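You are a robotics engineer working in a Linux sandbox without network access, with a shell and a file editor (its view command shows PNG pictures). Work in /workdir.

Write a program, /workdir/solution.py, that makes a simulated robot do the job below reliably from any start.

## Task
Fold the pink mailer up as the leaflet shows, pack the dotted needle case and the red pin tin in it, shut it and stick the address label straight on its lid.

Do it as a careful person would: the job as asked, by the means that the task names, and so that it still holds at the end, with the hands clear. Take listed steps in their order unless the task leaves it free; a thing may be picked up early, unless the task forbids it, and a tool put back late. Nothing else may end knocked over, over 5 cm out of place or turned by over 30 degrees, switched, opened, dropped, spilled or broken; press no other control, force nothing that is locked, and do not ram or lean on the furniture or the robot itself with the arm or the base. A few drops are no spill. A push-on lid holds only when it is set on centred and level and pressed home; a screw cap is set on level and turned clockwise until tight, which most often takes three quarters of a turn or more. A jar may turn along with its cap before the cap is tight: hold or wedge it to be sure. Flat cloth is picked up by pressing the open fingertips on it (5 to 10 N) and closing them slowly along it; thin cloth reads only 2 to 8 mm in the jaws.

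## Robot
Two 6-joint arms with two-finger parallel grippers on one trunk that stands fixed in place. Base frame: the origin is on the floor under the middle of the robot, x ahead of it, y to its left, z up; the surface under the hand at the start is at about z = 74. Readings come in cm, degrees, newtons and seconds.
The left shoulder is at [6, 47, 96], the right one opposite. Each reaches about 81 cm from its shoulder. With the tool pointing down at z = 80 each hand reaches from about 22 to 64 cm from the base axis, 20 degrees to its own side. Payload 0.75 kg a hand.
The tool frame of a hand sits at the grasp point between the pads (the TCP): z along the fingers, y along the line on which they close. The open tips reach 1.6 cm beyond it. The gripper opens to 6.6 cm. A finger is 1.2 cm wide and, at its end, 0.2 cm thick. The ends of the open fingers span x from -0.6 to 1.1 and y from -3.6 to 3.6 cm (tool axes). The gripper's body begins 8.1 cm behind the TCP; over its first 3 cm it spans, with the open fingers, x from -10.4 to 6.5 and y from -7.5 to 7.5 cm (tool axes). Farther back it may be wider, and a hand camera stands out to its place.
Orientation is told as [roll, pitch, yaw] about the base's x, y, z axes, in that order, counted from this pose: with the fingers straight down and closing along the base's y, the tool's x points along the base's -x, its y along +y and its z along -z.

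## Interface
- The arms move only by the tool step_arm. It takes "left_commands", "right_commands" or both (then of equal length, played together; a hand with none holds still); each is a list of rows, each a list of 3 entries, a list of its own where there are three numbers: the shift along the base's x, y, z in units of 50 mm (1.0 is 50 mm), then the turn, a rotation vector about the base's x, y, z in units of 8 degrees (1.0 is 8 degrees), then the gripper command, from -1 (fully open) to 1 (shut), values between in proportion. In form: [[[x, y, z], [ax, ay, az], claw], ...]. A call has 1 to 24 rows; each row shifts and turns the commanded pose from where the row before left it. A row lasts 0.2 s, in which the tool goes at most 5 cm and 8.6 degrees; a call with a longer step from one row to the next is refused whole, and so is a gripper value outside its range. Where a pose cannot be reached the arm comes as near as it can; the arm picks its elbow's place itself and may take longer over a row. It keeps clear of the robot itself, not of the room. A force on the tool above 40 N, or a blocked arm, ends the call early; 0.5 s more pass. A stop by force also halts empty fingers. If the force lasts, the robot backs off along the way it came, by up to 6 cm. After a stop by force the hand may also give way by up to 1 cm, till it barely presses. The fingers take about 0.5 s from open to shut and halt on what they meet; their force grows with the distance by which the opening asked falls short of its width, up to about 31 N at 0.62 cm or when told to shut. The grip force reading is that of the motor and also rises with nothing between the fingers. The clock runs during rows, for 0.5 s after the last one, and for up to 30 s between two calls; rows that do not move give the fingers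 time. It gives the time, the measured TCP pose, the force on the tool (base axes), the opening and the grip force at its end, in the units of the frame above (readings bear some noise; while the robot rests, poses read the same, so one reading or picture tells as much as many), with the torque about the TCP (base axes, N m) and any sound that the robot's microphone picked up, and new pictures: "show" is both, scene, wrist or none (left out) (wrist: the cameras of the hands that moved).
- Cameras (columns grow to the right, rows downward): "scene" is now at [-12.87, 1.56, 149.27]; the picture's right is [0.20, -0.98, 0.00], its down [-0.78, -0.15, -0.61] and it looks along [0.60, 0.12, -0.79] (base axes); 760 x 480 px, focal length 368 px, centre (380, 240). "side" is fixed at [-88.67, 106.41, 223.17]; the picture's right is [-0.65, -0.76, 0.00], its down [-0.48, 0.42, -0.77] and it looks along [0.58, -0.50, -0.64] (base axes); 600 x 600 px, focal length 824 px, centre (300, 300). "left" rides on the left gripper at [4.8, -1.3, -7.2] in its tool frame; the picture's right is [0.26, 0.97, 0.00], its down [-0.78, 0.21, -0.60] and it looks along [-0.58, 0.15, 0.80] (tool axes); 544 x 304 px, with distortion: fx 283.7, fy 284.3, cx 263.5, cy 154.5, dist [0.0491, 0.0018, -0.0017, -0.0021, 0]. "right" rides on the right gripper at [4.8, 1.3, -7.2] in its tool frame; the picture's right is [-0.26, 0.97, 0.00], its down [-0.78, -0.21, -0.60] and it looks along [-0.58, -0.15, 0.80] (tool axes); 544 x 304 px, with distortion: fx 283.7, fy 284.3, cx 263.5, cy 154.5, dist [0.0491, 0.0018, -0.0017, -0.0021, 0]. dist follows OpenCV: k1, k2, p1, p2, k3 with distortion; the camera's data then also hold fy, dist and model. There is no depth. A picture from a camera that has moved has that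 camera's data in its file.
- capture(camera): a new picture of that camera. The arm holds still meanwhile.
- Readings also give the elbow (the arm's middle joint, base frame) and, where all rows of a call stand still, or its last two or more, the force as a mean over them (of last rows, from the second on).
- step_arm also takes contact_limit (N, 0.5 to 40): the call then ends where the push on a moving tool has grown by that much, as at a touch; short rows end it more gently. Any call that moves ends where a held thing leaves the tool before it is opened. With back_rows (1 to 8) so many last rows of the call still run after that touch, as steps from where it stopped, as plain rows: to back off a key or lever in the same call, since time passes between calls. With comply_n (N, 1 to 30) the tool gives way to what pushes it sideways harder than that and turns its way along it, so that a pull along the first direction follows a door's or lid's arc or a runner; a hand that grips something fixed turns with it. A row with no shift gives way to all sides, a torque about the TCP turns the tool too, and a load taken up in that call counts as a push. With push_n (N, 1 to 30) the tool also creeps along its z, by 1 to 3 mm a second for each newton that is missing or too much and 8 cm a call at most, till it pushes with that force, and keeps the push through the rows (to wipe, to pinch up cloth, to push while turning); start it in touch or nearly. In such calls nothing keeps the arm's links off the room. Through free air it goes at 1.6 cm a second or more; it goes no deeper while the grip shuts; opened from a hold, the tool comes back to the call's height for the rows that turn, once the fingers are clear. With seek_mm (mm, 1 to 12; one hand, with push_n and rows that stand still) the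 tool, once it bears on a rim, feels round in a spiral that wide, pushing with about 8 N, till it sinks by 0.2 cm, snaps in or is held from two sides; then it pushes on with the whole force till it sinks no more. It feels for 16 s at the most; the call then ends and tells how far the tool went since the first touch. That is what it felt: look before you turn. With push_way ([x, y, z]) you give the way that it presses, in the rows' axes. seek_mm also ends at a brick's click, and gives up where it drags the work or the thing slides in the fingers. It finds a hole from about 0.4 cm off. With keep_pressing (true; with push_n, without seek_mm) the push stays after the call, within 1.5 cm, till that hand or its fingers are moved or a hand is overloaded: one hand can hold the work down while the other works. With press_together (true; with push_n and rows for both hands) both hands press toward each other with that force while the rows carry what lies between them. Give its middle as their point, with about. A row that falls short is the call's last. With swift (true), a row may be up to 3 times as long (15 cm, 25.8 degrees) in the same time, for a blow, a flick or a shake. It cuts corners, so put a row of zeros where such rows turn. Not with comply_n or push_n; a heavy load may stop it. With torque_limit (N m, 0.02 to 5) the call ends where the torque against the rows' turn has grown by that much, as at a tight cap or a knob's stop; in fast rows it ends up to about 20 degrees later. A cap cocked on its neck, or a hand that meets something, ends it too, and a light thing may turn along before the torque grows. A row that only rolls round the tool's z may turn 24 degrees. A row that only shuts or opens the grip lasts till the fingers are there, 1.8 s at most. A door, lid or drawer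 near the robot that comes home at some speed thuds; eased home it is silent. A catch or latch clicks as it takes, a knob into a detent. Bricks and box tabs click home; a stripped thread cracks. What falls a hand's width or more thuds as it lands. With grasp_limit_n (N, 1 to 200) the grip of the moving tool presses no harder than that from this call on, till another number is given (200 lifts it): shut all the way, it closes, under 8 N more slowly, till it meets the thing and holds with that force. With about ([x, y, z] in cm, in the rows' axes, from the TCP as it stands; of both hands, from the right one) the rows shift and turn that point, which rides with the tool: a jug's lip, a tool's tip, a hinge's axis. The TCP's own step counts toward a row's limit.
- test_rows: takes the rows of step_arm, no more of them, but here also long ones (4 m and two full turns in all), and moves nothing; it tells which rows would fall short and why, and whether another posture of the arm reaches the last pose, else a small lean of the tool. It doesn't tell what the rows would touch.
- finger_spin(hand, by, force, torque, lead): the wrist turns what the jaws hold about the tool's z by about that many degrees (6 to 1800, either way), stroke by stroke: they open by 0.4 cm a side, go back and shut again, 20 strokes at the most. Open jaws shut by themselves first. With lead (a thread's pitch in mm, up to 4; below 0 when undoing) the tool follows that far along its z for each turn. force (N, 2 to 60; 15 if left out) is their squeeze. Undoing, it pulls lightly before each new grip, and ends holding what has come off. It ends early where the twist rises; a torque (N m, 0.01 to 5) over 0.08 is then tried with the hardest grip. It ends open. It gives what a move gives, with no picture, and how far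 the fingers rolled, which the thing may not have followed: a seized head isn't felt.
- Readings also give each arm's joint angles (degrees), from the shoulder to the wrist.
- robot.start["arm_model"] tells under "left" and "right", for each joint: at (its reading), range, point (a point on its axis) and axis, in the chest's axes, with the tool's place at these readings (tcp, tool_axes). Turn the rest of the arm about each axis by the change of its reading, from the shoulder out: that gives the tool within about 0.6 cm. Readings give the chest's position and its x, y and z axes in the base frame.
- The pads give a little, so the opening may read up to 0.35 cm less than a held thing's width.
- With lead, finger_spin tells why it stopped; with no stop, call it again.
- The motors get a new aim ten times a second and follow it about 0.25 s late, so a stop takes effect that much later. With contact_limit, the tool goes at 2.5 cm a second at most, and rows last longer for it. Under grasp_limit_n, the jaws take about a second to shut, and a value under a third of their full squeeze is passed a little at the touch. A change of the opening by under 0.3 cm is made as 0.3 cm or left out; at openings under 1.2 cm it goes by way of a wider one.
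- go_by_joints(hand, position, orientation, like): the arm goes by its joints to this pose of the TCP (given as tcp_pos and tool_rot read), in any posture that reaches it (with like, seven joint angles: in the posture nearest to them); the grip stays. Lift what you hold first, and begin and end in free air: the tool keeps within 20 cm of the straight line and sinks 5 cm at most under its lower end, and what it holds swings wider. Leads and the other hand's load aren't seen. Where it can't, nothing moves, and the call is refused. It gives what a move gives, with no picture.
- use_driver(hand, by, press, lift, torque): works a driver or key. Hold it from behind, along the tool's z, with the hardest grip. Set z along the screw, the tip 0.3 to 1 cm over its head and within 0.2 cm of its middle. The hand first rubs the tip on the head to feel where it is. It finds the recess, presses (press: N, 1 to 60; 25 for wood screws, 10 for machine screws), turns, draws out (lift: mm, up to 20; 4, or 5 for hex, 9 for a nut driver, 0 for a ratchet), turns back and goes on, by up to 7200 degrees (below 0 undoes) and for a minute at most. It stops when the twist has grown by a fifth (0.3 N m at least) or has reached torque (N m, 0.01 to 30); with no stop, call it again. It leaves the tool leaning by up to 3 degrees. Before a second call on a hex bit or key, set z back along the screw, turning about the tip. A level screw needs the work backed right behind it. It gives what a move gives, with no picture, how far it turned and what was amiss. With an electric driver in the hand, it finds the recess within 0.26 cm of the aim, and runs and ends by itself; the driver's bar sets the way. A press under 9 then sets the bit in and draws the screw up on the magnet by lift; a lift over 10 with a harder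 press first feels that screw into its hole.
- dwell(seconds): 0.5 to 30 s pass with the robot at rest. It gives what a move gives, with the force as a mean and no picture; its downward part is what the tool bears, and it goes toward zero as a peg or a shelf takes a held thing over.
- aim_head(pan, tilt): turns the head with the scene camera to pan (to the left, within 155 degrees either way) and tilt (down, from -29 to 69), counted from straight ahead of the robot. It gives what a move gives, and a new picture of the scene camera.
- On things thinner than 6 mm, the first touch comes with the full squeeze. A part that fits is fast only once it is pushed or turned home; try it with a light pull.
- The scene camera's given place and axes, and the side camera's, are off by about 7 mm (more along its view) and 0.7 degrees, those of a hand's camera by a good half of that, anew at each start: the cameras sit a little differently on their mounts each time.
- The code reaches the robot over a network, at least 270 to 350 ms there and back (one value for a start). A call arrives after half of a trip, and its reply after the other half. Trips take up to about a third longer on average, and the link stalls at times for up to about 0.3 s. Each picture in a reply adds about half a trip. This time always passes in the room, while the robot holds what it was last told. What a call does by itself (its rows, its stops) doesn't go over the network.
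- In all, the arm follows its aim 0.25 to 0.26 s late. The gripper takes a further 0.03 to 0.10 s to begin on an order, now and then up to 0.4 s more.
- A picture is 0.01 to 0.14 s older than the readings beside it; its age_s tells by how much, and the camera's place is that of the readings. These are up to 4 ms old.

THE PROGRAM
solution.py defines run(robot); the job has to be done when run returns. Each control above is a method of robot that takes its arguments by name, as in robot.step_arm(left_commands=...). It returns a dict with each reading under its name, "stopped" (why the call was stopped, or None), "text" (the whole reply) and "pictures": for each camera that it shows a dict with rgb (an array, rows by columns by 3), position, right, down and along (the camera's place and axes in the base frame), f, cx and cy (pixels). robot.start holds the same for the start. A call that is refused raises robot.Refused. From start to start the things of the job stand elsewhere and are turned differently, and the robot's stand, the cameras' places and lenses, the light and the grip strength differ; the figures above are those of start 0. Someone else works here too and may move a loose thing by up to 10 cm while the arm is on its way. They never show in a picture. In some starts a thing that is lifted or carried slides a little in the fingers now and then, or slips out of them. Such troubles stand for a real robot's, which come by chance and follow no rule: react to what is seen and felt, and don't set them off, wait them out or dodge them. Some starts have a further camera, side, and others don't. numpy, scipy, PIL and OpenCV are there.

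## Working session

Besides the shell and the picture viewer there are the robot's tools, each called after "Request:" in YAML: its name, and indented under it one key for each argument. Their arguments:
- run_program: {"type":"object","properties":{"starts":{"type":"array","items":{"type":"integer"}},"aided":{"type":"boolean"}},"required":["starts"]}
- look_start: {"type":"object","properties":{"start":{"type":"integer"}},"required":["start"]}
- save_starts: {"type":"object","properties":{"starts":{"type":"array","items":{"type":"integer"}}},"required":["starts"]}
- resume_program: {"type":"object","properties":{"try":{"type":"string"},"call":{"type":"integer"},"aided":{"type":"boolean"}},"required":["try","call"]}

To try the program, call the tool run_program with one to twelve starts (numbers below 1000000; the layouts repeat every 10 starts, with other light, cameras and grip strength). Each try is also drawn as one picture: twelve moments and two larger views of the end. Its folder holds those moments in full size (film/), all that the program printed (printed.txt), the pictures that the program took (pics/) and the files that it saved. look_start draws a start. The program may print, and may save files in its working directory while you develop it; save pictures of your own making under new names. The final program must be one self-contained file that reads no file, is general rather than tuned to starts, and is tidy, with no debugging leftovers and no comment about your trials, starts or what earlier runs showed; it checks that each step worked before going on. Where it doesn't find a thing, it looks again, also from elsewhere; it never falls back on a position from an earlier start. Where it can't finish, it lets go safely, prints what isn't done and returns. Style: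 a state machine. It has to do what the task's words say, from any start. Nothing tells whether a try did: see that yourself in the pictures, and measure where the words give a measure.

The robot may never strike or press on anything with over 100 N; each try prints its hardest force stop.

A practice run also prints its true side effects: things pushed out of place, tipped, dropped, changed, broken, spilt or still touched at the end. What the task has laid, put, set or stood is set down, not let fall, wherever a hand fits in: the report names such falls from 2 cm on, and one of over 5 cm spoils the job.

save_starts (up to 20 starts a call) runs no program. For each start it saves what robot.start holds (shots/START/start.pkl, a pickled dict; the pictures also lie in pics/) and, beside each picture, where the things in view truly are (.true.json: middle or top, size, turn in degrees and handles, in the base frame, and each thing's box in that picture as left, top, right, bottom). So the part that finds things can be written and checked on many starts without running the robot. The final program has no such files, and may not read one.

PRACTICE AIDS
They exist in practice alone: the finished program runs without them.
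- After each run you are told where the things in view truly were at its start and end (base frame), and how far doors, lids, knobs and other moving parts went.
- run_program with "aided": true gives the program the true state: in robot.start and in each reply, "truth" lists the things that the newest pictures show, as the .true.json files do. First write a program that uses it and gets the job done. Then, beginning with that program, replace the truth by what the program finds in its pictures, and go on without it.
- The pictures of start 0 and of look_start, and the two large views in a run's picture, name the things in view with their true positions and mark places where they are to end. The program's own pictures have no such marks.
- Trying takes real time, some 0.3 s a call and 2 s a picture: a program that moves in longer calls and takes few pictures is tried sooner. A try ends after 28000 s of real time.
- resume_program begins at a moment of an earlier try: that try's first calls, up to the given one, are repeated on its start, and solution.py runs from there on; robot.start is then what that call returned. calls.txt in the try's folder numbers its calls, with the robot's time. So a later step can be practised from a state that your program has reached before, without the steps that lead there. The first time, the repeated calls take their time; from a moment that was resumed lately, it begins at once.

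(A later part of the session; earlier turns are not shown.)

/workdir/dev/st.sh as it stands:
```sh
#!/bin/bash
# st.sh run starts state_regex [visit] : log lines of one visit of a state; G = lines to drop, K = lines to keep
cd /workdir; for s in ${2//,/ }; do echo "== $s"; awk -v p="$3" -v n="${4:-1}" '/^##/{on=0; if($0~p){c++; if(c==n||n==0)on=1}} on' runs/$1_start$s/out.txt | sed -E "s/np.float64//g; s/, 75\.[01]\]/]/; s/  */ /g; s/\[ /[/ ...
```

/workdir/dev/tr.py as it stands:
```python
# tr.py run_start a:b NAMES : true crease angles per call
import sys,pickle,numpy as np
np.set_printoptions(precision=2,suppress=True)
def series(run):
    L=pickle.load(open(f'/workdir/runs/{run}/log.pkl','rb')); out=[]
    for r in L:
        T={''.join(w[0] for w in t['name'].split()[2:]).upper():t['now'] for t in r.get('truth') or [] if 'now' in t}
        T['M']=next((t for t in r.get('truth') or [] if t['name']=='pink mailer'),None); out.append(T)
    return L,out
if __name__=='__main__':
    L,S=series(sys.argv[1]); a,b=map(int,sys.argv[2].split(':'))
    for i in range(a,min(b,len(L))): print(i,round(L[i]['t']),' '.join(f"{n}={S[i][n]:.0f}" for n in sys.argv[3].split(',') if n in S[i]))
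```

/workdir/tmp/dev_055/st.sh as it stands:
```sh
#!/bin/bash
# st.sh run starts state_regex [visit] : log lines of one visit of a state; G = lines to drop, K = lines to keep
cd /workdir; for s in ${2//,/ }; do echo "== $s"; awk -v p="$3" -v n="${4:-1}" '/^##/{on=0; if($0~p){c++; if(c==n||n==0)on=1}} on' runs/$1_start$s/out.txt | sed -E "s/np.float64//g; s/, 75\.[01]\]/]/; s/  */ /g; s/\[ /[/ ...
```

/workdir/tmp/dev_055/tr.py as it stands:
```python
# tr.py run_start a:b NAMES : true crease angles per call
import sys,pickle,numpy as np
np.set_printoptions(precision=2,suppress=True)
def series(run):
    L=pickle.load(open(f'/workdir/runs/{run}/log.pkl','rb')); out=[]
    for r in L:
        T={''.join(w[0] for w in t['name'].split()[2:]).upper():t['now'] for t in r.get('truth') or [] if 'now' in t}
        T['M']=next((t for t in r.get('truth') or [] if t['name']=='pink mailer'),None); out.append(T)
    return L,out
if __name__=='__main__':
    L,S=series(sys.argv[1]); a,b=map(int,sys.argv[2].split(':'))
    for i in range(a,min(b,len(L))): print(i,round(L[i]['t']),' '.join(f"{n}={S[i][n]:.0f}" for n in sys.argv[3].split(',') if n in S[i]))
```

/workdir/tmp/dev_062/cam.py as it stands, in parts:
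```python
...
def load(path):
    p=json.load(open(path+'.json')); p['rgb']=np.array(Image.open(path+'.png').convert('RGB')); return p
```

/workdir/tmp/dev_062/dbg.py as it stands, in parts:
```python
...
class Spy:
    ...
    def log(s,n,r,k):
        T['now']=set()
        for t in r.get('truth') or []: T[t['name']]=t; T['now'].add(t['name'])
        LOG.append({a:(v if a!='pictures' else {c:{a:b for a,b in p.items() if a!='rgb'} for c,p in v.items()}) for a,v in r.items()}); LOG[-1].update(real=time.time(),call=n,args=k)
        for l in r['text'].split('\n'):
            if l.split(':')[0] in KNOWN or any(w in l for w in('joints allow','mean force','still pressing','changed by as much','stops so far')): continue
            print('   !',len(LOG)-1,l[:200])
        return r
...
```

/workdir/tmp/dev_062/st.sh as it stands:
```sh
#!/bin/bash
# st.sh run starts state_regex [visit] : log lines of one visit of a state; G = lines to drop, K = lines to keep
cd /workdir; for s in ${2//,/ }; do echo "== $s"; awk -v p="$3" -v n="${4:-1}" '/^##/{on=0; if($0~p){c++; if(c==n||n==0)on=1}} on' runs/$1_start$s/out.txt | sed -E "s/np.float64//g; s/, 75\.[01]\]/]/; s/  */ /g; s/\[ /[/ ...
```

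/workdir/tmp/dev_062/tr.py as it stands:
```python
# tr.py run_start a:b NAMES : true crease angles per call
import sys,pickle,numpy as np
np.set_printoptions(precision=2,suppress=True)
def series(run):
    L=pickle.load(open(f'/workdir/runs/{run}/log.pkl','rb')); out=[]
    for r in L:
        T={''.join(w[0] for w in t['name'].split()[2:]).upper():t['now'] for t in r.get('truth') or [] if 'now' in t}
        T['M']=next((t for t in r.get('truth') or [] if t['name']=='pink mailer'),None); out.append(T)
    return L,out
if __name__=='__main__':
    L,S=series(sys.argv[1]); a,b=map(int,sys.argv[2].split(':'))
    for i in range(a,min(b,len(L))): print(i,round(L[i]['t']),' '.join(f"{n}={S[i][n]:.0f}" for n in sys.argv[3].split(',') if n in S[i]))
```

```bash
cd /workdir; X='s/R[BF]E=[0-9]* //g; s/L[BF]E=[0-9]* //g; s/[LR]IW=[0-9]* //g; s/[LR]OW=[0-9]* //g; s/[LR]WT=[0-9]* ?//g; s/[LR]LW=[0-9]* ?//g; s/Ro: .*//; s/FW=9. //' G='guess\|^ press\|wings' dev/st.sh 062 30,31,34,36,37,38 "shut the lid" 0 | grep -v "^ n\|^look\|^##\| left\| down"; for s in 30 31 32 33 34 36 37 38; do grep -B1 "^## shut the lid" runs/062_start$s/out.txt | head -1 | grep -o "'back': [0-9]*, 'lid': -*[0-9]*, 'tuck': [0-9]*"; done
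```

```text
== 30
 steer [0.22 -0.09 0.16] [1.33 0.02 -1.31] [-1.8 -0.9 3.8] 4.51 | M[35.5, -2.3]-90 L=55 TF=75
 steer [0.23 -0.28 -0.05] [2.4 0.03 -2.35] [-3.8 -0.3 1.9] 3.42 | M[35.6, -2.2]-89 L=62 TF=110
 steer [-0.11 -0.04 -0.03] [5.04 3.47 -4.7] [-5.1 -3.3 3.5] 3.42 | M[35.7, -2.2]-89 L=61 TF=113
 steer [-0.09 -0.02 -0.05] [5.22 3.47 -4.54] [-3.2 1.5 3.6] 3.39 | M[35.7, -2.2]-89 L=68 TF=111
 steer [0.07 0.3 0.07] [6.42 3.48 -4.57] [-3. 1.9 2.4] 3.14 | M[35.8, -2.2]-88 L=74 TF=109
 steer [0.11 0.2 0.01] [5.09 2.67 -4.14] [-1.2 2.5 1.1] 3.17 | M[35.8, -2.2]-88 L=74 TF=107
 lid [0.57 0.45 -0.16] [0. -2.7 1.9] 4.19 | M[35.8, -2.2]-88 FW=89 L=76 TF=100
 lid [0.57 0.28 -0.1] [1.3 -2.1 6.8] 4.18 | M[35.8, -2.2]-88 FW=89 L=91 TF=88
== 31
 steer [0.23 -0.02 0.03] [1.33 0.01 -1.31] [-2.1 0.3 3.7] 4.49 | M[35.3, -1.3]-90 L=54 TF=76
 steer [-0.13 -0.4 -0.18] [2.4 0.02 -2.36] [-3.3 1.3 1.7] 3.42 | M[35.5, -1.3]-89 L=61 TF=104
 steer [-0.11 0.19 0.02] [3.11 -0.33 -1.44] [-2.8 0.9 0.8] 3.39 | M[35.5, -1.3]-89 L=59 TF=115
 steer [0.12 0.38 0.03] [3.29 -0.33 -1.28] [-3.8 2.4 4.7] 3.42 | M[35.5, -1.3]-89 L=63 TF=116
 steer [0.14 0.27 -0.08] [1.76 -1.22 -0.47] [-0.4 5.1 2.] 3.45 | M[35.5, -1.3]-89 L=63 TF=115
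 steer [0.34 0.45 0.04] [1.67 -2.02 0.78] [0.5 2.2 2.5] 3.22 | M[35.5, -1.3]-89 L=71 TF=115
 steer [0.33 0.33 -0.1] [0.95 -1.14 0.32] [-2.1 -1.9 2.9] 3.25 | M[35.5, -1.3]-89 L=72 TF=113
 lid [0.21 0.29 -0.26] [-0.6 -2.6 2.4] 4.32 | M[35.6, -1.3]-89 FW=89 L=77 TF=100
 lid [0.24 0.2 -0.09] [1.4 -1. 7.4] 4.29 | M[35.6, -1.3]-89 FW=89 L=91 TF=88
== 34
 steer [0.22 -0.02 -0.08] [1.33 0.02 -1.31] [-1.5 -0.8 3.4] 4.51 | M[36.9, -0.2]-89 L=53 TF=79
 steer [-0.1 -0.35 -0.14] [2.4 0.04 -2.35] [-2.9 0.9 1.2] 3.4 | M[37.1, -0.2]-88 L=60 TF=103
 steer [-0.1 0.12 0.08] [3.24 0.19 -1.98] [-4. -1.6 1.5] 3.4 | M[37.2, -0.2]-88 L=58 TF=110
 steer [0.07 0.35 0.02] [3.43 0.19 -1.82] [-2.8 2.6 3.7] 3.4 | M[37.2, -0.2]-88 L=62 TF=115
 steer [0.16 0.21 -0.08] [1.69 -1.25 -0.73] [-0.9 3.7 1.1] 3.42 | M[37.2, -0.2]-88 L=62 TF=113
 steer [0.27 0.65 0.05] [2.89 -1.23 -0.76] [-1.2 3. 2.5] 3.11 | M[37.2, -0.2]-88 L=70 TF=118
 steer [0.35 0.44 -0.07] [0.44 -2.53 0.28] [0. 6.3 0.5] 3.15 | M[37.2, -0.3]-88 L=70 TF=115
 lid [0.39 0.64 -0.16] [-0.8 -1.7 0.6] 4.26 | M[37.2, -0.3]-88 L=75 TF=101
 lid [0.48 0.43 -0.22] [-0.6 -2.7 6.] 4.24 | M[37.2, -0.3]-88 FW=89 L=91 TF=88
== 36
 steer [0.15 -0.07 0.11] [1.33 0.04 -1.31] [-0.9 -1.1 4.1] 4.51 | M[34.8, -1.8]-88 L=53 TF=76
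 steer [-0.07 -0.43 -0.24] [2.39 0.08 -2.36] [-1.8 0.9 2.] 3.4 | M[35.0, -1.7]-87 L=60 TF=105
 steer [-0.07 0.32 0.15] [3.41 0.18 -1.43] [-3.3 -0.2 2.3] 3.4 | M[35.0, -1.7]-87 L=58 TF=116
 steer [0.16 0.17 -0.18] [1.97 -1.4 -0.71] [-3.3 2.3 3.] 3.43 | M[35.1, -1.7]-87 L=64 TF=113
 steer [0.32 0.6 -0.03] [3.17 -1.36 -0.74] [-1.9 3.2 1.7] 3.17 | M[35.1, -1.7]-87 L=71 TF=117
 steer [0.39 0.52 0.04] [0.64 -2.52 0.8] [0.9 4. -0.2] 3.2 | M[35.1, -1.7]-87 L=70 TF=115
 lid [0.31 0.54 -0.14] [-0.5 -1.8 2.4] 4.26 | M[35.1, -1.7]-87 L=75 TF=101
 lid [0.46 0.38 -0.19] [1.7 1.1 3.6] 4.26 | M[35.1, -1.7]-87 FW=89 L=91 TF=88
== 37
 steer [0.3 -0.16 -0.17] [1.27 -0.4 -1.31] [-2.4 -0.6 3.5] 4.52 | M[35.4, 0.4]-107 L=58 TF=70
 steer [-0.08 -0.03 -0.09] [2.89 2.07 -1.95] [-3.6 -2.6 4.] 4.52 | M[35.4, 0.4]-107 L=57 TF=72
 steer [-0.14 -0.78 -0.22] [3.91 1.75 -2.99] [-5.7 1.7 4.] 3.45 | M[35.5, 0.5]-106 L=64 TF=92
 steer [-0.16 -0.5 0.12] [4.67 0.36 -1.44] [-4.7 0.7 0.9] 3.45 | M[35.6, 0.5]-106 L=63 TF=94
 steer [-0.07 0.15 0.17] [5.89 0.22 -2.23] [-4.3 3.9 3.4] 3.43 | M[35.7, 0.4]-105 L=68 TF=107
 steer [0.06 0.97 0.22] [7.03 -0.14 -2.26] [-4.3 0.7 2.7] 3.19 | M[36.0, 0.5]-103 L=76 TF=111
 steer [0.41 0.91 -0.18] [4.88 -0.26 -2.6] [-1.9 2.3 1.4] 3.21 | M[36.0, 0.5]-103 L=75 TF=107
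 lid [0.38 0.66 -0.26] [-0.2 -3.6 2.5] 4.21 | M[36.0, 0.5]-103 L=78 TF=99
 lid [0.37 0.5 -0.2] [1. 0. 4.] 4.19 | M[36.0, 0.5]-103 FW=89 L=92 TF=88
== 38
 steer [0.31 -0.04 -0.03] [1.33 0.02 -1.32] [-2.4 -0.3 4.1] 4.52 | M[36.0, -2.0]-90 L=54 TF=78
 steer [0.15 -0.07 -0.14] [2.84 2.81 -2.93] [-4.4 -3.7 2.] 4.52 | M[36.0, -2.0]-90 L=55 TF=79
 steer [-0.11 -0.61 -0.14] [3.91 2.82 -3.97] [-2.9 3.1 1.5] 3.42 | M[36.1, -2.0]-89 L=63 TF=101
 steer [-0.11 -0.25 0.13] [6.29 4.32 -4.76] [-5.6 -1.1 1.6] 3.42 | M[36.1, -2.0]-89 L=61 TF=106
 steer [0. 0.12 -0.09] [6.47 4.32 -4.6] [-3.7 2.1 3.2] 3.39 | M[36.1, -2.0]-89 L=65 TF=114
 steer [0.15 0.62 0.27] [7.67 4.34 -4.63] [-2.2 1.8 2.1] 3.16 | M[36.2, -2.0]-89 L=70 TF=118
 steer [0.28 0.39 0.09] [5.53 3.5 -5.03] [-0.6 2.8 3.1] 3.22 | M[36.2, -2.0]-89 L=70 TF=116
 lid [0.53 0.42 0.06] [-0.4 -2.3 1.2] 4.23 | M[36.2, -2.0]-89 FW=89 L=74 TF=101
 lid [0.55 0.1 0.04] [1.1 -0.8 3.7] 4.23 | M[36.2, -2.0]-89 FW=89 L=90 TF=89
'back': 91, 'lid': -13, 'tuck': 58
'back': 91, 'lid': -11, 'tuck': 58
'back': 91, 'lid': -12, 'tuck': 58
'back': 91, 'lid': -11, 'tuck': 58
'back': 91, 'lid': -12, 'tuck': 58
'back': 91, 'lid': -11, 'tuck': 58
'back': 91, 'lid': -11, 'tuck': 58
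'back': 91, 'lid': -12, 'tuck': 58
```

```bash
cd /workdir; for s in 30 31 34 36 37 38; do echo $s $(grep -n "heard\|^## shut\|^## fetch\|^## latch\|^## fold the .* side" runs/062_start$s/out.txt | sed -E 's/^[0-9]+://; s/ t [0-9]+//; s/ +/ /g; s/## //; s/ the / /; s/heard: //' | tr '\n' ';'); done; X='s/R[BF]E=[0-9]* //g; s/L[BF]E=[0-9]* //g; s/[LR]IW=[0-9]* //g; s/[LR]OW=[0-9]* //g; s/[LR]WT=[0-9]* ?//g; s/Ro: .*//; s/FW=9. //' G='guess\|^ press' dev/st.sh 062 32 "fold the right wing|fold the tuck" 0 | head -32; grep "^## shut" -A0 runs/062_start31/out.txt; n=$(grep "^## shut" runs/062_start31/out.txt | awk '{print $6}'); python3 dev/tr.py 062_start31 $n:$((n+24)) L,TF,FW,BW,LLW
```

```text
30 fold left side n 206; ! 216 click;latch left side n 219;fold right side n 251; ! 261 click;latch right side n 264;shut lid n 354;fetch label n 370;
31 fold left side n 152;latch left side n 168; ! 174 click;fold right side n 202;fold right side n 227;latch right side n 240; ! 242 click;shut lid n 332;fetch label n 351;
34 fold left side n 150;latch left side n 166; ! 172 click;fold right side n 201; ! 211 click;latch right side n 214;shut lid n 312;fetch label n 330;
36 fold left side n 148;latch left side n 164; ! 169 click;fold right side n 198; ! 209 click;latch right side n 212;shut lid n 305;fetch label n 323;
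37 fold left side n 151;latch left side n 167; ! 172 click;fold right side n 201; ! 211 click;latch right side n 214;shut lid n 297;fetch label n 315;
38 fold left side n 147; ! 161 click;latch left side n 163;fold right side n 196;fold right side n 224;fold right side n 248;fold right side n 272;latch right side n 285; ! 287 click;shut lid n 381;fetch label n 398;
== 32
## fold the right wing n 309 t 931
 side held 0.87 [-1.9 1.7 9.2] | M[35.1, -1.0]-89 BW=90 LLW=70 
 wing 0.21 | M[35.1, -1.0]-89 BW=90 LLW=70 RLW=-2 
 wing [-0.09 -0.25 -0.12] [-1.4 -0.6 -1.] 0.21 | M[35.0, -1.1, 75.2]-89/1 LLW=70 RLW=68 
 wing [-0.12 0.03 -0.14] [-2.2 -4.5 1.3] 0.21 | M[35.0, -1.1]-89/1 LLW=70 L=-4 RLW=128 TF=-10
 tuck 0.21 | M[35.0, -1.1]-89 LLW=70 RLW=72
 tuck [-0.26 -0.38 0.19] [-0.3 1.8 2.4] 0.23 | M[35.1, -1.1]-89 LLW=70 L=-12 RLW=72 TF=44
 tuck [-0.35 -0.19 0.6] [-0.7 1.1 7.1] 0.21 | M[35.2, -1.1]-88 LLW=70 L=-28 RLW=72 TF=92
look 0.99 | M[35.1, -1.1]-88 LLW=70 RLW=72 
 n 329 t 987 [35.65 -1.69 74.97] -89.0 {front: 89, back: 92, lid: -11, tuck: 58, 
## fold the tuck n 329 t 987
## fold the tuck n 357 t 1060
 side held 0.0 [-0.2 0.2 1.6] | M[37.7, -3.1]-74 LLW=90 RLW=89 
look 0.98 | M[38.0, -3.5]-73 LLW=90 L=53 RLW=89 TF=53
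 n 363 t 1077 [38.45 -4.06 74.97] -74.3 {front: 89, back: 91, lid: 55, tuck: 46, 
## fold the tuck n 363 t 1077
 side held 0.0 [0.5 -1.7 1.1] | M[40.1, -5.8]-70 LLW=90 RLW=89 TF=55
look 0.86 | M[40.5, -6.4]-69 LLW=90 L=53 RLW=89 TF=53
 n 369 t 1092 [41. -6.95 74.96] -69.6 {front: 89, back: 90, lid: 55, tuck: 50, 
## fold the tuck n 369 t 1092
 side held 0.0 [-0.6 -1.7 1.3] | M[42.6, -7.8]-67 LLW=90 RLW=89 
look 0.78 | M[43.8, -8.9]-65 LLW=90 L=53 RLW=89 TF=53
 n 375 t 1109 [44.17 -9.5 74.96] -66.1 {front: 89, back: 90, lid: 55, tuck: 51, 
## fold the tuck n 375 t 1109
 side held 0.0 [-1.8 0.4 1.5] | M[46.4, -10.3]-64 LLW=90 RLW=89 
look 0.8 | M[47.4, -11.0]-62 LLW=90 RLW=89 TF=53
 n 381 t 1125 [47.8 -11.66 74.97] -62.4 {front: 89, back: 90, lid: 55, tuck: 51, 
## fold the tuck n 381 t 1125
 side held 0.0 [1.7 -3.1 0.1] | M[47.9, -11.0]-63 LLW=90 RLW=89 
look 0.84 | M[48.3, -11.5]-61 LLW=90 RLW=89 
 n 387 t 1142 [48.63 -12.25 75.] -61.8 {front: 89, back: 91, lid: 52, tuck: 54, 
## shut the lid n 332 t 1023
332 1023 LLW=92
333 1029 L=-10 TF=51 FW=90 BW=90 LLW=92
334 1030 L=-10 TF=51 FW=90 BW=90 LLW=92
335 1032 L=-10 TF=51 FW=90 BW=90 LLW=92
336 1036 L=54 TF=76 FW=90 LLW=92
337 1038 L=61 TF=99 FW=90 LLW=92
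338 1040 L=61 TF=104 FW=90 LLW=92
339 1042 L=59 TF=115 FW=90 LLW=92
340 1043 L=63 TF=116 FW=90 LLW=92
341 1044 L=63 TF=115 FW=90 LLW=92
342 1046 L=63 TF=115 FW=90 LLW=92
343 1048 L=67 TF=117 FW=90 LLW=92
344 1050 L=71 TF=115 FW=90 LLW=92
345 1052 L=72 TF=113 FW=90 LLW=92
346 1053 L=72 TF=113 FW=90 LLW=92
347 1056 L=77 TF=100 FW=89 LLW=92
348 1058 L=91 TF=88 FW=89 LLW=92
349 1062 L=91 TF=88 FW=89 LLW=92
350 1064 L=91 TF=88 FW=89 LLW=92
351 1068 LLW=92
352 1074 
353 1075 
354 1079 L=91 BW=91
355 1084 L=91 TF=88 BW=91
```

```bash
cd /workdir; X='s/[LR][BF]E=[0-9]* ?//g' G='guess\|^ press\|^ n' W=150 dev/st.sh 062 35 "place" 0 | head -70
```

```text
== 35
## place the mailer n 7 t 27
place [37.79 -1.58 74.98] left (inner, -1) | M[39.4, -9.0]-90 
 lift (inner, -1) 27 -0.18 | M[39.4, -9.0]-90 
 glance 0.92 [-0.02 0.02 -0.] -0.1 | M[39.4, -9.0]-90 
 tilt -16 5.95 5.91 [-3.3 4.2 23.7] | M[39.6, -10.6]-88 LIW=12 LWT=6
 tilt -27 5.95 5.85 [-4.1 6.7 27.7] | M[39.6, -10.6]-88 LIW=22 LWT=8
 take 0.0 | M[39.7, -10.4]-90 LIW=6
look 0.87 | M[39.7, -10.4]-90 LIW=6
## place the mailer n 30 t 91
place [37.79 -1.58 74.98] left (inner, -1) | M[39.7, -10.4]-90 LIW=6
 lift (inner, -1) 27 -0.34 | M[39.7, -10.4]-90 LIW=6
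 glance 0.95 [0.03 -0. -0.] 0.1 | M[39.7, -10.4]-90 LIW=6
 tilt -16 6.14 6.06 [-1.9 6.1 24.] | M[40.1, -11.3]-88 LIW=17 LWT=7
 tilt -27 6.14 6.0 [-2.4 8.2 25.4] | M[40.1, -11.4]-89 LIW=25 LWT=11
 take 0.19 | M[40.0, -11.6]-89 LIW=32 LOW=21 LWT=25
look 0.9 | M[37.6, -2.4]-88 LIW=16 LOW=7 LWT=12
## place the mailer n 54 t 166
place [37.79 -1.58 75.] left (inner, -1) | M[37.6, -2.4]-88 LIW=16 LOW=7 LWT=12
 take 0.19 | M[37.7, -2.5, 75.2]-88/1 LIW=30 LOW=24 LWT=23
look 0.86 | M[37.6, -2.6]-89 LIW=16 LOW=11 LWT=12
## place the mailer n 67 t 205
place [37.79 -1.58 75.] left (inner, -1) | M[37.6, -2.6]-89 LIW=16 LOW=11 LWT=12
 take 0.19 | M[37.6, -2.7, 75.2]-89/1 LIW=30 LOW=26 LWT=22
look 0.94 | M[37.6, -2.5]-88 LIW=17 LOW=12 LWT=12
## place the mailer n 81 t 246
place [37.79 -1.58 75.01] left (inner, -1) | M[37.6, -2.5]-88 LIW=17 LOW=12 LWT=12
 take 0.19 | M[37.7, -2.6, 75.2]-88/1 LIW=29 LOW=26 LWT=22
look 0.9 | M[37.5, -2.5]-88 LIW=17 LOW=13 LWT=12
## place the mailer n 95 t 287
place [37.79 -1.58 75.01] left (inner, -1) | M[37.5, -2.5]-88 LIW=17 LOW=13 LWT=12
 take 0.19 | M[37.6, -2.5, 75.2]-88/1 LIW=29 LOW=27 LWT=22
look 0.89 | M[37.5, -2.4]-88 LIW=17 LOW=13 LWT=12
## place the mailer n 108 t 326
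place [37.79 -1.58 75.01] left (inner, -1) | M[37.5, -2.4]-88 LIW=17 LOW=13 LWT=12
 take 0.19 | M[37.6, -2.5, 75.2]-88/1 LIW=28 LOW=28 LWT=21
look 0.95 | M[37.6, -2.2]-88 LIW=17 LOW=14 LWT=12
END place the mailer {place the mailer: 8} 377
real 570
```

```bash
cd /workdir; G='guess\|^ press' W=190 dev/st.sh 062 39 "front wall|back wall" 0 | head -40; for s in 30 32 33 34 36 37; do echo == $s; grep -B3 "^STOP" runs/062_start$s/out.txt | grep -v "guess\|^--" | sed -E "s/  */ /g; s/\(the readings.*//" | cut -c1-210; done
```

```text
== 39
## fold the front wall n 75 t 234
 front [-0.08 -0.19 -0.79] [-4.6 1.4 1.8] | M[42.2, 4.0]-104 FW=81 LBE=42 LIW=18
 front [0.3 -0.04 -0.56] [-2.2 2.3 17.1] | M[42.5, 3.8]-102 FW=150 LBE=42 LFE=-39 LIW=18 RFE=-39
look 0.95 | M[42.5, 3.8]-102 FW=87 LBE=42 LFE=-17 LIW=18 RFE=-17 RIW=16
 n 85 t 267 [42.61 3.91 74.94] -102.1 {front: 87, Ri: 16, Rfe: -17, Li: 19, Lfe: -17, Lbe: 42}
## fold the back wall n 85 t 267
 ! 87 left hand out of reach, approached as far as the arm can: row 5 (row 5: joint 2 at its end (1 is at the shoulder); short by 0.3 cm and 3.0 degrees)
 pinch 0.0 | M[42.5, 3.8]-102 LBE=42 LFE=-17 LIW=18 RFE=-17 RIW=16
 ! 89 left hand out of reach, approached as far as the arm can: row 5 (row 5: joint 2 at its end (1 is at the shoulder); short by 1.2 cm and 0.0 degrees)
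look 1.0 | M[42.5, 3.8]-102 FW=87 LBE=42 LFE=-17 LIW=18 RFE=-17 RIW=16
 n 91 t 286 [42.62 3.9 74.94] -102.1 {front: 87, Ri: 16, Rfe: -17, Li: 19, Lfe: -17, Lbe: 41}
## fold the back wall n 91 t 286
 pinch 0.13 | M[42.4, 3.6]-102 LBE=44 LFE=-17 LIW=18 RFE=-17 RIW=16
 roll [-0.14 0.17 -0.09] [0.25 2.07 0.98] [5.2 -2.3 0.6] 0.24 | M[42.6, 3.6, 76.2]-108/13 BW=32 LBE=31 LFE=-17 LIW=18 RIW=16
 ! 96 stopped in row 5 (left hand): the held thing left the tool; the commanded pose is now the measured one
STOP stopped in row 5 (left hand): the held thing left the tool; the commanded pose is now the measured one | M[42.4, 3.7, 76.1]-109/11 BW=11 LBE=39 LFE=-17 LIW=18 RFE=-17 RIW=16
## fold the back wall n 96 t 306
look 0.75 | M[42.4, 3.7, 76.1]-109/12 FW=86 LBE=39 LFE=-17 LIW=18 RFE=-17 RIW=16
 n 100 t 318 [42.4 3.88 74.95] -109.0 {front: 99, Rr: 5, Ri: 19, Rfe: -18, Li: 18, Lfe: -19, Lbe: 39}
 ! 102 left hand out of reach, approached as far as the arm can: row 3 (row 3: joint 2 at its end (1 is at the shoulder); short by 0.2 cm and 8.0 degrees)
 pinch 0.0 | M[42.4, 3.7, 76.1]-109/12 LBE=39 LFE=-17 LIW=18 RFE=-17 RIW=16
look 0.74 | M[42.4, 3.7, 76.1]-109/12 FW=86 LBE=39 LFE=-17 LIW=18 RFE=-17 RIW=16
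 n 106 t 339 [42.42 3.86 74.95] -108.9 {front: 99, Rr: 5, Ri: 18, Rfe: -12, Lr: 4, Li: 16, Lfe: -19, Lbe: 39}
END fold the back wall {lift the flaps: 2, fold the back wall: 4} 355
real 532
== 30
 tilt -37 5.86 4.64 [-0.2 -8.1 15.1] | M[40.9, -8.9, 75.1]3/0 LBE=5
 ! 32 left hand out of reach, approached as far as the arm can: row 1 (row 1: joint 2 at its end (1 is at the shoulder); short by 1.1 cm and 1.0 degrees)
 ! 33 stopped in row 1 (left hand): the force on the tool passed its limit at 50 N 
STOP stopped in row 1 (left hand): the force on the tool passed its limit at 50 N 
 tilt -16 6.08 5.92 [-5.1 2.9 19.7] | M[40.8, -8.6, 75.1]4/0 LBE=28
 tilt -37 6.08 5.5 [-5.4 2.2 20.3] | M[40.9, -8.6, 75.1]4/0 LBE=54
 ! 65 stopped in row 3 (right hand): the force on the tool passed its limit at 40 N 
STOP stopped in row 3 (right hand): the force on the tool passed its limit at 40 N 
== 32
 ! 111 right hand out of reach, approached as far as the arm can: row 2 (row 2: the arm would meet the robot's body; short by 0.5 cm and 0.0 degrees)
 ear [0. 0. 0.] [ 4.1 2.8 -0.6] | M[34.7, 5.2, 75.0]-96/0 BW=72 FW=82 LBE=84 LFE=82 RFE=-14 RIW=10
 ! 112 stopped in row 10 (right hand): the force on the tool passed its limit at 42 N 
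STOP stopped in row 10 (right hand): the force on the tool passed its limit at 42 N 
== 33
 n 420 t 1276 [42.34 -9.93 75.01] -66.2 {'front': 89, 'back': 91, 'lid': 53, 'tuck': 52, 'Ro': 90, 'Rr': 78, 'Ri': 101, 'Rfe': 90, 'Rbe': 90, 'Rw': 91, 'Lo': 91, 'Lr': 76, 'Li': 101, 'Lfe': 90, 'Lbe': 90, 'Lw':
## fold the tuck n 420 t 1276
 ! 421 stopped in row 19 (left hand): the force on the tool passed its limit at 47 N 
STOP stopped in row 19 (left hand): the force on the tool passed its limit at 47 N 
look 0.77 | M[42.0, -10.6, 75.0]-61/0 LFE=89 LLW=91 LOW=90 LWT=94 RBE=89 RFE=89 RIW=87 RLW=90 ROW=90 RWT=92
 n 427 t 1313 [ 42.06 -10.45 75.01] -60.2 {'front': 89, 'back': 92, 'lid': 52, 'tuck': 53, 'Ro': 90, 'Rr': 78, 'Ri': 101, 'Rfe': 90, 'Rbe': 90, 'Rw': 91, 'Lo': 91, 'Lr': 85, 'Li': 108, 'Lfe': 90, 'Lbe': 90, 'Lw
 ! 428 stopped in row 19 (left hand): the force on the tool passed its limit at 44 N 
STOP stopped in row 19 (left hand): the force on the tool passed its limit at 44 N 
== 34
 picked 4.81 [-0.14 0.04 0.01] [ 1.1 -0.6 6.3] | [29.9, 30.1, 75.7] uvz[-30.37 -7.53 0.8 ] yaw232/0 M[36.9, -0.4, 75.0]-91
 glance 0.99 [0. 0.1 0. ] -0.1 | [36.0, 24.8, 78.1] uvz[-25.18 -1.34 3.2 ] yaw171/2 M[36.9, -0.4, 75.0]-91
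 ! 250 stopped in row 6 (left hand): the held thing left the tool; the commanded pose is now the measured one
STOP stopped in row 6 (left hand): the held thing left the tool; the commanded pose is now the measured one | [36.8, 19.7, 75.7] uvz[-20.1 -0.45 0.8 ] yaw172/0 M[36.9, -0.4, 75.0]-91
== 36
 ! 110 right hand out of reach, approached as far as the arm can: row 2 (row 2: the arm would meet the robot's body; short by 0.4 cm and 0.0 degrees)
 ear [0. 0. 0.] [ 1.7 2.2 -0.9] | M[35.2, 0.1, 75.0]-97/0 BW=72 FW=85 LBE=84 LFE=82 RFE=-26 RIW=15
 ! 111 stopped in row 10 (right hand): the force on the tool passed its limit at 43 N 
STOP stopped in row 10 (right hand): the force on the tool passed its limit at 43 N 
== 37
 ! 106 right hand out of reach, approached as far as the arm can: row 1 (row 1: the arm would meet the robot's body; short by 1.6 cm and 1.0 degrees)
 ear [0. 0. 0.] [ 1.5 -3.4 3.3] | M[34.4, -0.3, 75.0]-98/0 BW=74 FW=82 LBE=84 LFE=81 RFE=-14
 ! 107 stopped in row 8 (right hand): the force on the tool passed its limit at 44 N 
STOP stopped in row 8 (right hand): the force on the tool passed its limit at 44 N 
```

```bash
cd /workdir; python3 - <<'E'
import pickle
for s,i in ((32,111),(36,110),(37,106)):
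    L=pickle.load(open(f'runs/062_start{s}/log.pkl','rb'))
    print([l[:260] for l in L[i]['text'].split('\n') if 'reach' in l])
    for j in range(i-2,i+2): print(j,L[j]['t'],L[j]['right_tcp_pos'],L[j]['right_tool_rot'],L[j]['right_joint angles'],len(L[j]['args'].get('right_commands',[])))
E
grep -h "^ *! .*out of reach" runs/062_start*/out.txt | sed -E 's/ +! [0-9]+ //; s/approached as far as the arm can: //; s/row [0-9]+:? ?//g; s/short by.*//' | sort | uniq -c; for s in 32 36 37; do grep -A1 "^look" runs/062_start$s/out.txt | grep "^     n" | sed -n 2,6p | cut -c1-50 | tr -s ' ' | tr '\n' ';'; echo; done
```

```text
["right hand out of reach, approached as far as the arm can: row 2 (row 2: the arm would meet the robot's body; short by 0.5 cm and 0.0 degrees)"]
109 353.0 [36.95, -10.53, 84.81] [30.3, -34.6, 34.1] [38.4, 21.9, 0.0, 117.1, 81.5, 28.1, -76.5] 14
110 357.2 [24.95, -2.96, 78.33] [-16.8, -33.1, 125.0] [57.9, 30.8, 0.0, 113.5, 76.7, 22.2, -131.9] 16
111 358.6 [25.02, -3.43, 77.98] [-16.8, -32.7, 124.5] [57.7, 30.8, 0.0, 114.3, 78.1, 21.7, -133.4] 20
112 361.4 [30.0, -1.65, 78.85] [15.6, -41.2, 72.7] [51.3, 35.3, 0.0, 107.0, 83.7, 28.9, -101.1] 24
["right hand out of reach, approached as far as the arm can: row 2 (row 2: the arm would meet the robot's body; short by 0.4 cm and 0.0 degrees)"]
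108 360.4 [36.05, -15.38, 84.29] [29.8, -33.8, 37.5] [32.2, 18.8, 0.0, 123.6, 80.0, 33.2, -83.4] 14
109 364.5 [24.07, -7.71, 78.17] [-15.7, -32.2, 128.0] [54.2, 26.7, 0.0, 122.1, 79.5, 25.0, -141.8] 16
110 365.9 [24.31, -8.33, 77.86] [-16.5, -32.2, 127.3] [53.7, 26.7, 0.0, 123.5, 84.2, 24.3, -146.6] 20
111 368.8 [30.62, -7.34, 77.73] [15.3, -39.4, 73.6] [45.2, 32.8, 0.0, 115.1, 84.8, 31.7, -109.5] 24
["right hand out of reach, approached as far as the arm can: row 1 (row 1: the arm would meet the robot's body; short by 1.6 cm and 1.0 degrees)"]
104 344.9 [36.17, -15.85, 84.97] [34.0, -32.2, 27.7] [31.9, 16.9, 0.0, 126.2, 86.0, 31.8, -81.2] 14
105 348.7 [24.24, -8.37, 78.97] [-13.3, -34.5, 117.6] [54.2, 24.4, 0.0, 125.3, 87.7, 22.9, -140.7] 16
106 349.9 [24.23, -8.34, 78.97] [-13.4, -34.5, 117.8] [54.3, 24.4, 0.0, 125.2, 87.7, 22.9, -140.8] 20
107 352.3 [27.91, -7.36, 78.5] [12.8, -42.0, 78.2] [47.8, 30.0, 0.0, 120.2, 93.3, 31.4, -120.1] 24
     10 left hand out of reach, (joint 2 at its end (1 is at the shoulder); 
      1 left hand out of reach, (the arm is stretched; 
      1 right hand out of reach, (the arm is stretched; 
      7 right hand out of reach, (the arm would meet the robot's body; 
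 n 70 t 212 [36.06 4.89 75.06] -89.8 {'front'; n 81 t 247 [36.67 4.52 75.06] -86.4 {'front'; n 92 t 287 [35.04 4.84 75.07] -96.4 {'front'; n 104 t 332 [35.07 4.76 75.06] -96.3 {'front; n 115 t 370 [37.06 5.76 75.06] -89.4 {'front;
 n 71 t 218 [36.03 0.46 75.28] -93.1 {'front'; n 81 t 253 [36.36 0.12 75.27] -91.6 {'front'; n 92 t 294 [35.33 0.03 75.27] -97.3 {'front'; n 103 t 339 [35.35 0.02 75.25] -97.2 {'front; n 114 t 378 [37.45 1.11 75.25] -89.5 {'front;
 n 66 t 203 [35.66 -0.7 75.16] -90.6 {'front'; n 76 t 237 [36.13 -0.97 75.16] -87.8 {'front'; n 87 t 278 [34.45 -0.49 75.17] -98.0 {'front'; n 99 t 324 [34.47 -0.5 75.18] -97.9 {'front'; n 110 t 362 [35.61 -0.01 75.18] -94.2 {'front;
```

```bash
cd /workdir; X='s/ L[BF]E=[0-9]*//g; s/ L[IO]W=[0-9]*//g; s/ LWT=[0-9]*//g; s/ FW=[0-9]*//; s/\[-?[0-9. -]*\] \[/[/; s/\| M\[[^]]*\]/|/' G='guess\|^ press \|^ n\|over .*ROW=8[5-9] RWT=[45]\|raise' W=120 dev/st.sh 062 31,33,38 "right rim|right side" 0 | grep -v "^ left\|pressed [67]"
```

```text
== 31
look 0.93 |-84 RBE=85 RFE=84 RIW=19 ROW=43
## crease the right rim n 188 t 601
 on rim [1.1 -0.5 9.7] |-84 RBE=90 RFE=90 RIW=36 ROW=90 RWT=17
 broken [6.6 -1.1 10.3] |-84 RBE=90 RFE=90 RIW=24 ROW=90 RWT=66
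 creased [0.8 -0.7 27.3] |-85/1 BW=88 RBE=89 RFE=89 RIW=19 ROW=88 RWT=99
look 0.99 |-85 RBE=85 RFE=85 RIW=19 ROW=52 RWT=58
## fold the right side n 202 t 637
 over [-3.4 -2.8 1.8] 4.58 |-85 RBE=89 RFE=89 RIW=22 ROW=86 RWT=68
 over [-0.7 -1.3 2.5] 3.6 |-85 RBE=89 RFE=89 RIW=34 ROW=89 RWT=98
 over [-1.1 -1.5 2.2] 3.65 |-85 BW=89 RBE=89 RFE=89 RIW=55 ROW=89 RWT=98
 squeezed 2.55 |-85 BW=89 RBE=90 RFE=90 RIW=72 ROW=90 RWT=89
look 0.87 |-87 RBE=85 RFE=85 RIW=38 ROW=52 RWT=58
## crease the right rim n 214 t 673
 on rim [-2.5 -2.2 17.9] |-87 RBE=89 RFE=89 RIW=38 ROW=86 RWT=58
 broken [1.8 -2.6 5.3] |-87 RBE=89 RFE=89 RIW=38 ROW=86 RWT=83
 creased [2. 2.7 26.3] |-88/48 BW=89 RBE=89 RFE=89 RIW=64 ROW=89 RWT=96
look 0.89 |-96 RBE=85 RFE=85 RIW=39 ROW=51 RWT=58
## fold the right side n 227 t 710
 over [-0.6 -2.6 1.] 4.49 |-96 RBE=89 RFE=89 RIW=39 ROW=84 RWT=58
 over [-1.3 -2. 1.7] 3.71 |-96 RBE=89 RFE=89 RIW=58 ROW=86 RWT=78
 over [-1.3 -2.3 4.2] 3.6 |-96 BW=89 RBE=89 RFE=89 RIW=64 ROW=89 RWT=92
 squeezed 1.33 |-95 BW=89 RBE=90 RFE=90 RIW=109 ROW=90 RWT=69
look 0.98 |-95 RBE=89 RFE=89 RIW=99 ROW=90 RWT=80
## latch the right side n 240 t 747
 ! 242 heard: click
 on rim [0.1 0.2 2.4] |-95 RBE=89 RFE=89 RIW=99 ROW=90 RWT=80
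 broken [-4.7 -9.3 22.2] |-95 RBE=90 RFE=90 RIW=89 ROW=90 RWT=90
 creased [-3.9 -3.1 28.2] |-95 BW=89 RBE=91 RFE=90 RIW=85 ROW=90 RWT=94
look 0.99 |-95 RFE=89 RIW=85 ROW=90 RWT=94
== 33
look 0.93 |-87 RBE=84 RFE=84 RIW=19 ROW=43 RWT=2
## crease the right rim n 188 t 611
 on rim [-0.4 -0.9 9.3] |-87 RBE=90 RFE=90 RIW=38 ROW=90 RWT=16
 broken [3.9 -2.9 10.1] |-87 RBE=90 RFE=90 RIW=26 ROW=90 RWT=61
 creased [1.5 1. 27.3] |-87/1 BW=89 RBE=89 RFE=89 RIW=17 ROW=88 RWT=99
look 0.98 |-87 RBE=85 RFE=85 RIW=18 ROW=52 RWT=57
## fold the right side n 201 t 646
 over [-1.6 -4.3 0.4] 4.5 |-88 RBE=89 RFE=89 RIW=22 ROW=86 RWT=69
 over [-2.3 -2.2 2.] 3.72 |-88 RBE=89 RFE=89 RIW=34 ROW=88 RWT=98
 over [-1.7 -2.5 2.7] 3.64 |-87 BW=89 RBE=89 RFE=89 RIW=58 ROW=89 RWT=98
 squeezed 2.59 |-86 BW=89 RBE=90 RFE=90 RIW=70 ROW=90 RWT=91
look 0.97 |-89 RBE=85 RFE=85 RIW=37 ROW=52 RWT=58
## crease the right rim n 213 t 681
 on rim [-0.9 -2.8 14.6] |-89 RBE=89 RFE=89 RIW=37 ROW=84 RWT=58
 broken [1.1 -3.4 4.1] |-89 RBE=89 RFE=89 RIW=37 ROW=85 RWT=85
 creased [2.4 5. 27.7] |-93/32 BW=89 RBE=89 RFE=89 RIW=62 ROW=89 RWT=98
head 0.91 [40.43 4.15 75.04 -106.72] |-107 RIW=37 RWT=58
look 0.95 |-107 RFE=85 RIW=37 ROW=52 RWT=58
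## fold the right side n 229 t 731
 over [-2.1 -3.6 0.8] 4.5 |-108 RBE=89 RFE=89 RIW=38 ROW=83 RWT=61
 over [-1.6 -1.9 2.2] 3.84 |-108 RBE=89 RFE=89 RIW=56 ROW=87 RWT=82
 over [-1.7 -3.5 3.5] 3.61 |-107 BW=89 RBE=89 RFE=89 RIW=60 ROW=89 RWT=98
 squeezed 2.56 |-106 BW=89 RBE=90 RFE=90 RIW=73 ROW=90 RWT=88
look 0.97 |-110 RBE=86 RFE=86 RIW=41 ROW=52 RWT=58
## crease the right rim n 241 t 766
 on rim [-1.9 -1.8 15.5] |-110 RBE=89 RFE=89 RIW=40 ROW=86 RWT=58
 broken [-0.2 -4. 5.4] |-110 RBE=89 RFE=89 RIW=40 ROW=84 RWT=82
 creased [0.4 0. 26.] |-110/1 BW=89 RBE=89 RFE=89 RIW=36 ROW=85 RWT=86
look 0.97 |-112 RFE=86 RIW=38 ROW=52 RWT=58
## fold the right side n 254 t 800
 over [-1.8 -2.1 2.5] 3.7 |-113 RBE=89 RFE=89 RIW=58 ROW=86 RWT=79
 over [-3. -3.9 3.2] 3.6 |-112 BW=89 RBE=89 RFE=89 RIW=63 ROW=88 RWT=90
 squeezed 2.35 |-112 BW=89 RBE=90 RFE=90 RIW=81 ROW=90 RWT=83
look 0.96 |-115 RBE=86 RFE=86 RIW=45 ROW=52 RWT=58
## crease the right rim n 267 t 835
 on rim [-0.6 -2. 14.8] |-115 RBE=89 RFE=89 RIW=45 ROW=83 RWT=58
 broken [-0.5 -3.8 6.5] |-115 RBE=89 RFE=89 RIW=45 ROW=84 RWT=79
 creased [0. 0.6 25.9] |-115/2 BW=89 RBE=89 RFE=89 RIW=35 ROW=84 RWT=84
look 0.97 |-118 RFE=86 RIW=43 ROW=52 RWT=58
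## fold the right side n 279 t 867
 over [-0.8 -4.1 0.9] 3.81 |-118 RBE=89 RFE=89 RIW=60 ROW=86 RWT=78
 over [-2.8 -5.9 4.4] 3.6 |-118 BW=89 RBE=89 RFE=89 RIW=68 ROW=88 RWT=86
 squeezed 1.06 |-117 BW=89 RBE=90 RFE=90 RIW=108 ROW=90 RWT=72
 ! 290 heard: click
look 0.97 |-118 RBE=89 RFE=89 RIW=100 ROW=90 RWT=80
## latch the right side n 293 t 908
 on rim [0.2 1.2 3.3] |-118 RBE=89 RFE=89 RIW=100 ROW=90 RWT=80
 broken [-4.9 -9.6 18.9] |-118 RBE=90 RFE=90 RIW=90 ROW=90 RWT=89
 creased [-4. -5.8 27.5] |-118 BW=89 RBE=91 RFE=90 RIW=85 ROW=90 RWT=94
look 0.96 |-118 RFE=89 RIW=85 ROW=90 RWT=94
== 38
look 0.97 |-92 RFE=84 RIW=18 ROW=43
## crease the right rim n 183 t 588
 on rim [-0.2 -1.7 9.8] |-92 RBE=90 RFE=90 RIW=35 ROW=90 RWT=16
 broken [2.7 -2.9 9.7] |-92 RBE=90 RFE=90 RIW=22 ROW=90 RWT=68
 creased [2.1 1.1 31.7] |-92 BW=88 RBE=89 RFE=89 RIW=19 ROW=88 RWT=99
look 0.97 |-92 RBE=85 RFE=85 RIW=19 ROW=52 RWT=58
## fold the right side n 196 t 622
 over [-2.6 -2.7 1.5] 4.52 |-92 RBE=89 RFE=89 RIW=21 ROW=84 RWT=71
 over [-0.7 -1.5 2.6] 3.74 |-92 RBE=89 RFE=89 RIW=36 ROW=88 RWT=98
 over [-0.3 -1.4 2.] 3.65 |-92 BW=89 RBE=89 RFE=89 RIW=54 ROW=89 RWT=98
 squeezed 2.64 |-92/1 BW=89 RBE=90 RFE=90 RIW=68 ROW=90 RWT=92
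look 0.88 |-95 RBE=85 RFE=85 RIW=35 ROW=52 RWT=58
## crease the right rim n 209 t 658
 on rim [0.4 -1.3 3.8] |-96 RBE=88 RFE=88 RIW=36 ROW=77 RWT=60
 broken [0.6 -7.1 17.6] |-96 RBE=104 RFE=88 RIW=23 ROW=80 RWT=86
 creased [-0.6 -2.9 28.5] |-96 BW=89 RBE=94 RFE=88 RIW=24 ROW=81 RWT=87
look 1.0 |-98 RFE=85 RIW=35 ROW=52 RWT=58
## fold the right side n 224 t 696
 over [-1.9 -3. 0.7] 4.52 |-98 RBE=89 RFE=89 RIW=36 ROW=84 RWT=59
 over [-1.8 -1.6 1.7] 3.74 |-98 RBE=89 RFE=89 RIW=54 ROW=86 RWT=82
 over [-0.8 -2.7 3.1] 3.68 |-98 BW=89 RBE=89 RFE=89 RIW=58 ROW=89 RWT=98
 squeezed 2.64 |-98 BW=89 RBE=90 RFE=90 RIW=71 ROW=90 RWT=90
look 0.91 |-101 RBE=86 RFE=86 RIW=39 ROW=52 RWT=58
## crease the right rim n 236 t 730
 on rim [-3.4 -2.2 19.3] |-101 RBE=89 RFE=89 RIW=39 ROW=85 RWT=58
 broken [0.4 -3.1 4.3] |-101 RBE=89 RFE=89 RIW=39 ROW=84 RWT=83
 creased [0.4 0.4 27.5] |-101/2 BW=89 RBE=89 RFE=89 RIW=34 ROW=85 RWT=87
look 0.99 |-103 RFE=86 RIW=37 ROW=52 RWT=58
## fold the right side n 248 t 764
 over [-1.5 -4. 0.5] 4.52 |-103 RBE=89 RFE=89 RIW=39 ROW=84 RWT=60
 over [-2. -1.7 1.3] 3.74 |-103 RBE=89 RFE=89 RIW=58 ROW=86 RWT=79
 over [-0.4 -2.5 2.8] 3.6 |-103 BW=89 RBE=89 RFE=89 RIW=61 ROW=89 RWT=94
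 squeezed 2.58 |-103 BW=89 RBE=90 RFE=90 RIW=74 ROW=90 RWT=88
look 0.99 |-107 RBE=86 RFE=86 RIW=42 ROW=52 RWT=58
## crease the right rim n 260 t 798
 on rim [-0.5 -0.4 -0.6] |-107 RBE=89 RFE=89 RIW=42 ROW=83 RWT=58
 broken [-1.1 -6.1 18.9] |-107 RBE=89 RFE=89 RIW=27 ROW=82 RWT=86
 creased [-0.1 -2.7 25.8] |-108 BW=89 RBE=89 RFE=89 RIW=27 ROW=83 RWT=87
look 0.99 |-110 RFE=86 RIW=39 ROW=52 RWT=58
## fold the right side n 272 t 830
 over [-2.1 -4.2 1.1] 4.52 |-110 RBE=89 RFE=89 RIW=42 ROW=83 RWT=58
 over [-2.5 -2.7 1.4] 3.71 |-110 RBE=89 RFE=89 RIW=61 ROW=87 RWT=80
 over [0.2 -2.8 1.7] 3.65 |-110 BW=89 RBE=89 RFE=89 RIW=67 ROW=88 RWT=89
 squeezed 1.68 |-110 BW=89 RBE=90 RFE=90 RIW=102 ROW=90 RWT=71
look 0.98 |-109 RBE=89 RFE=89 RIW=99 ROW=90 RWT=80
## latch the right side n 285 t 867
 ! 287 heard: click
 on rim [-0.3 0.6 1.1] |-110 RBE=89 RFE=89 RIW=99 ROW=90 RWT=80
 broken [-3.6 -8.9 21.1] |-110 RBE=90 RFE=90 RIW=89 ROW=90 RWT=90
 creased [-3.7 -6.9 26.2] |-110 BW=89 RBE=90 RFE=90 RIW=85 ROW=90 RWT=94
look 0.98 |-110 RBE=89 RFE=89 RIW=85 ROW=90 RWT=94
```

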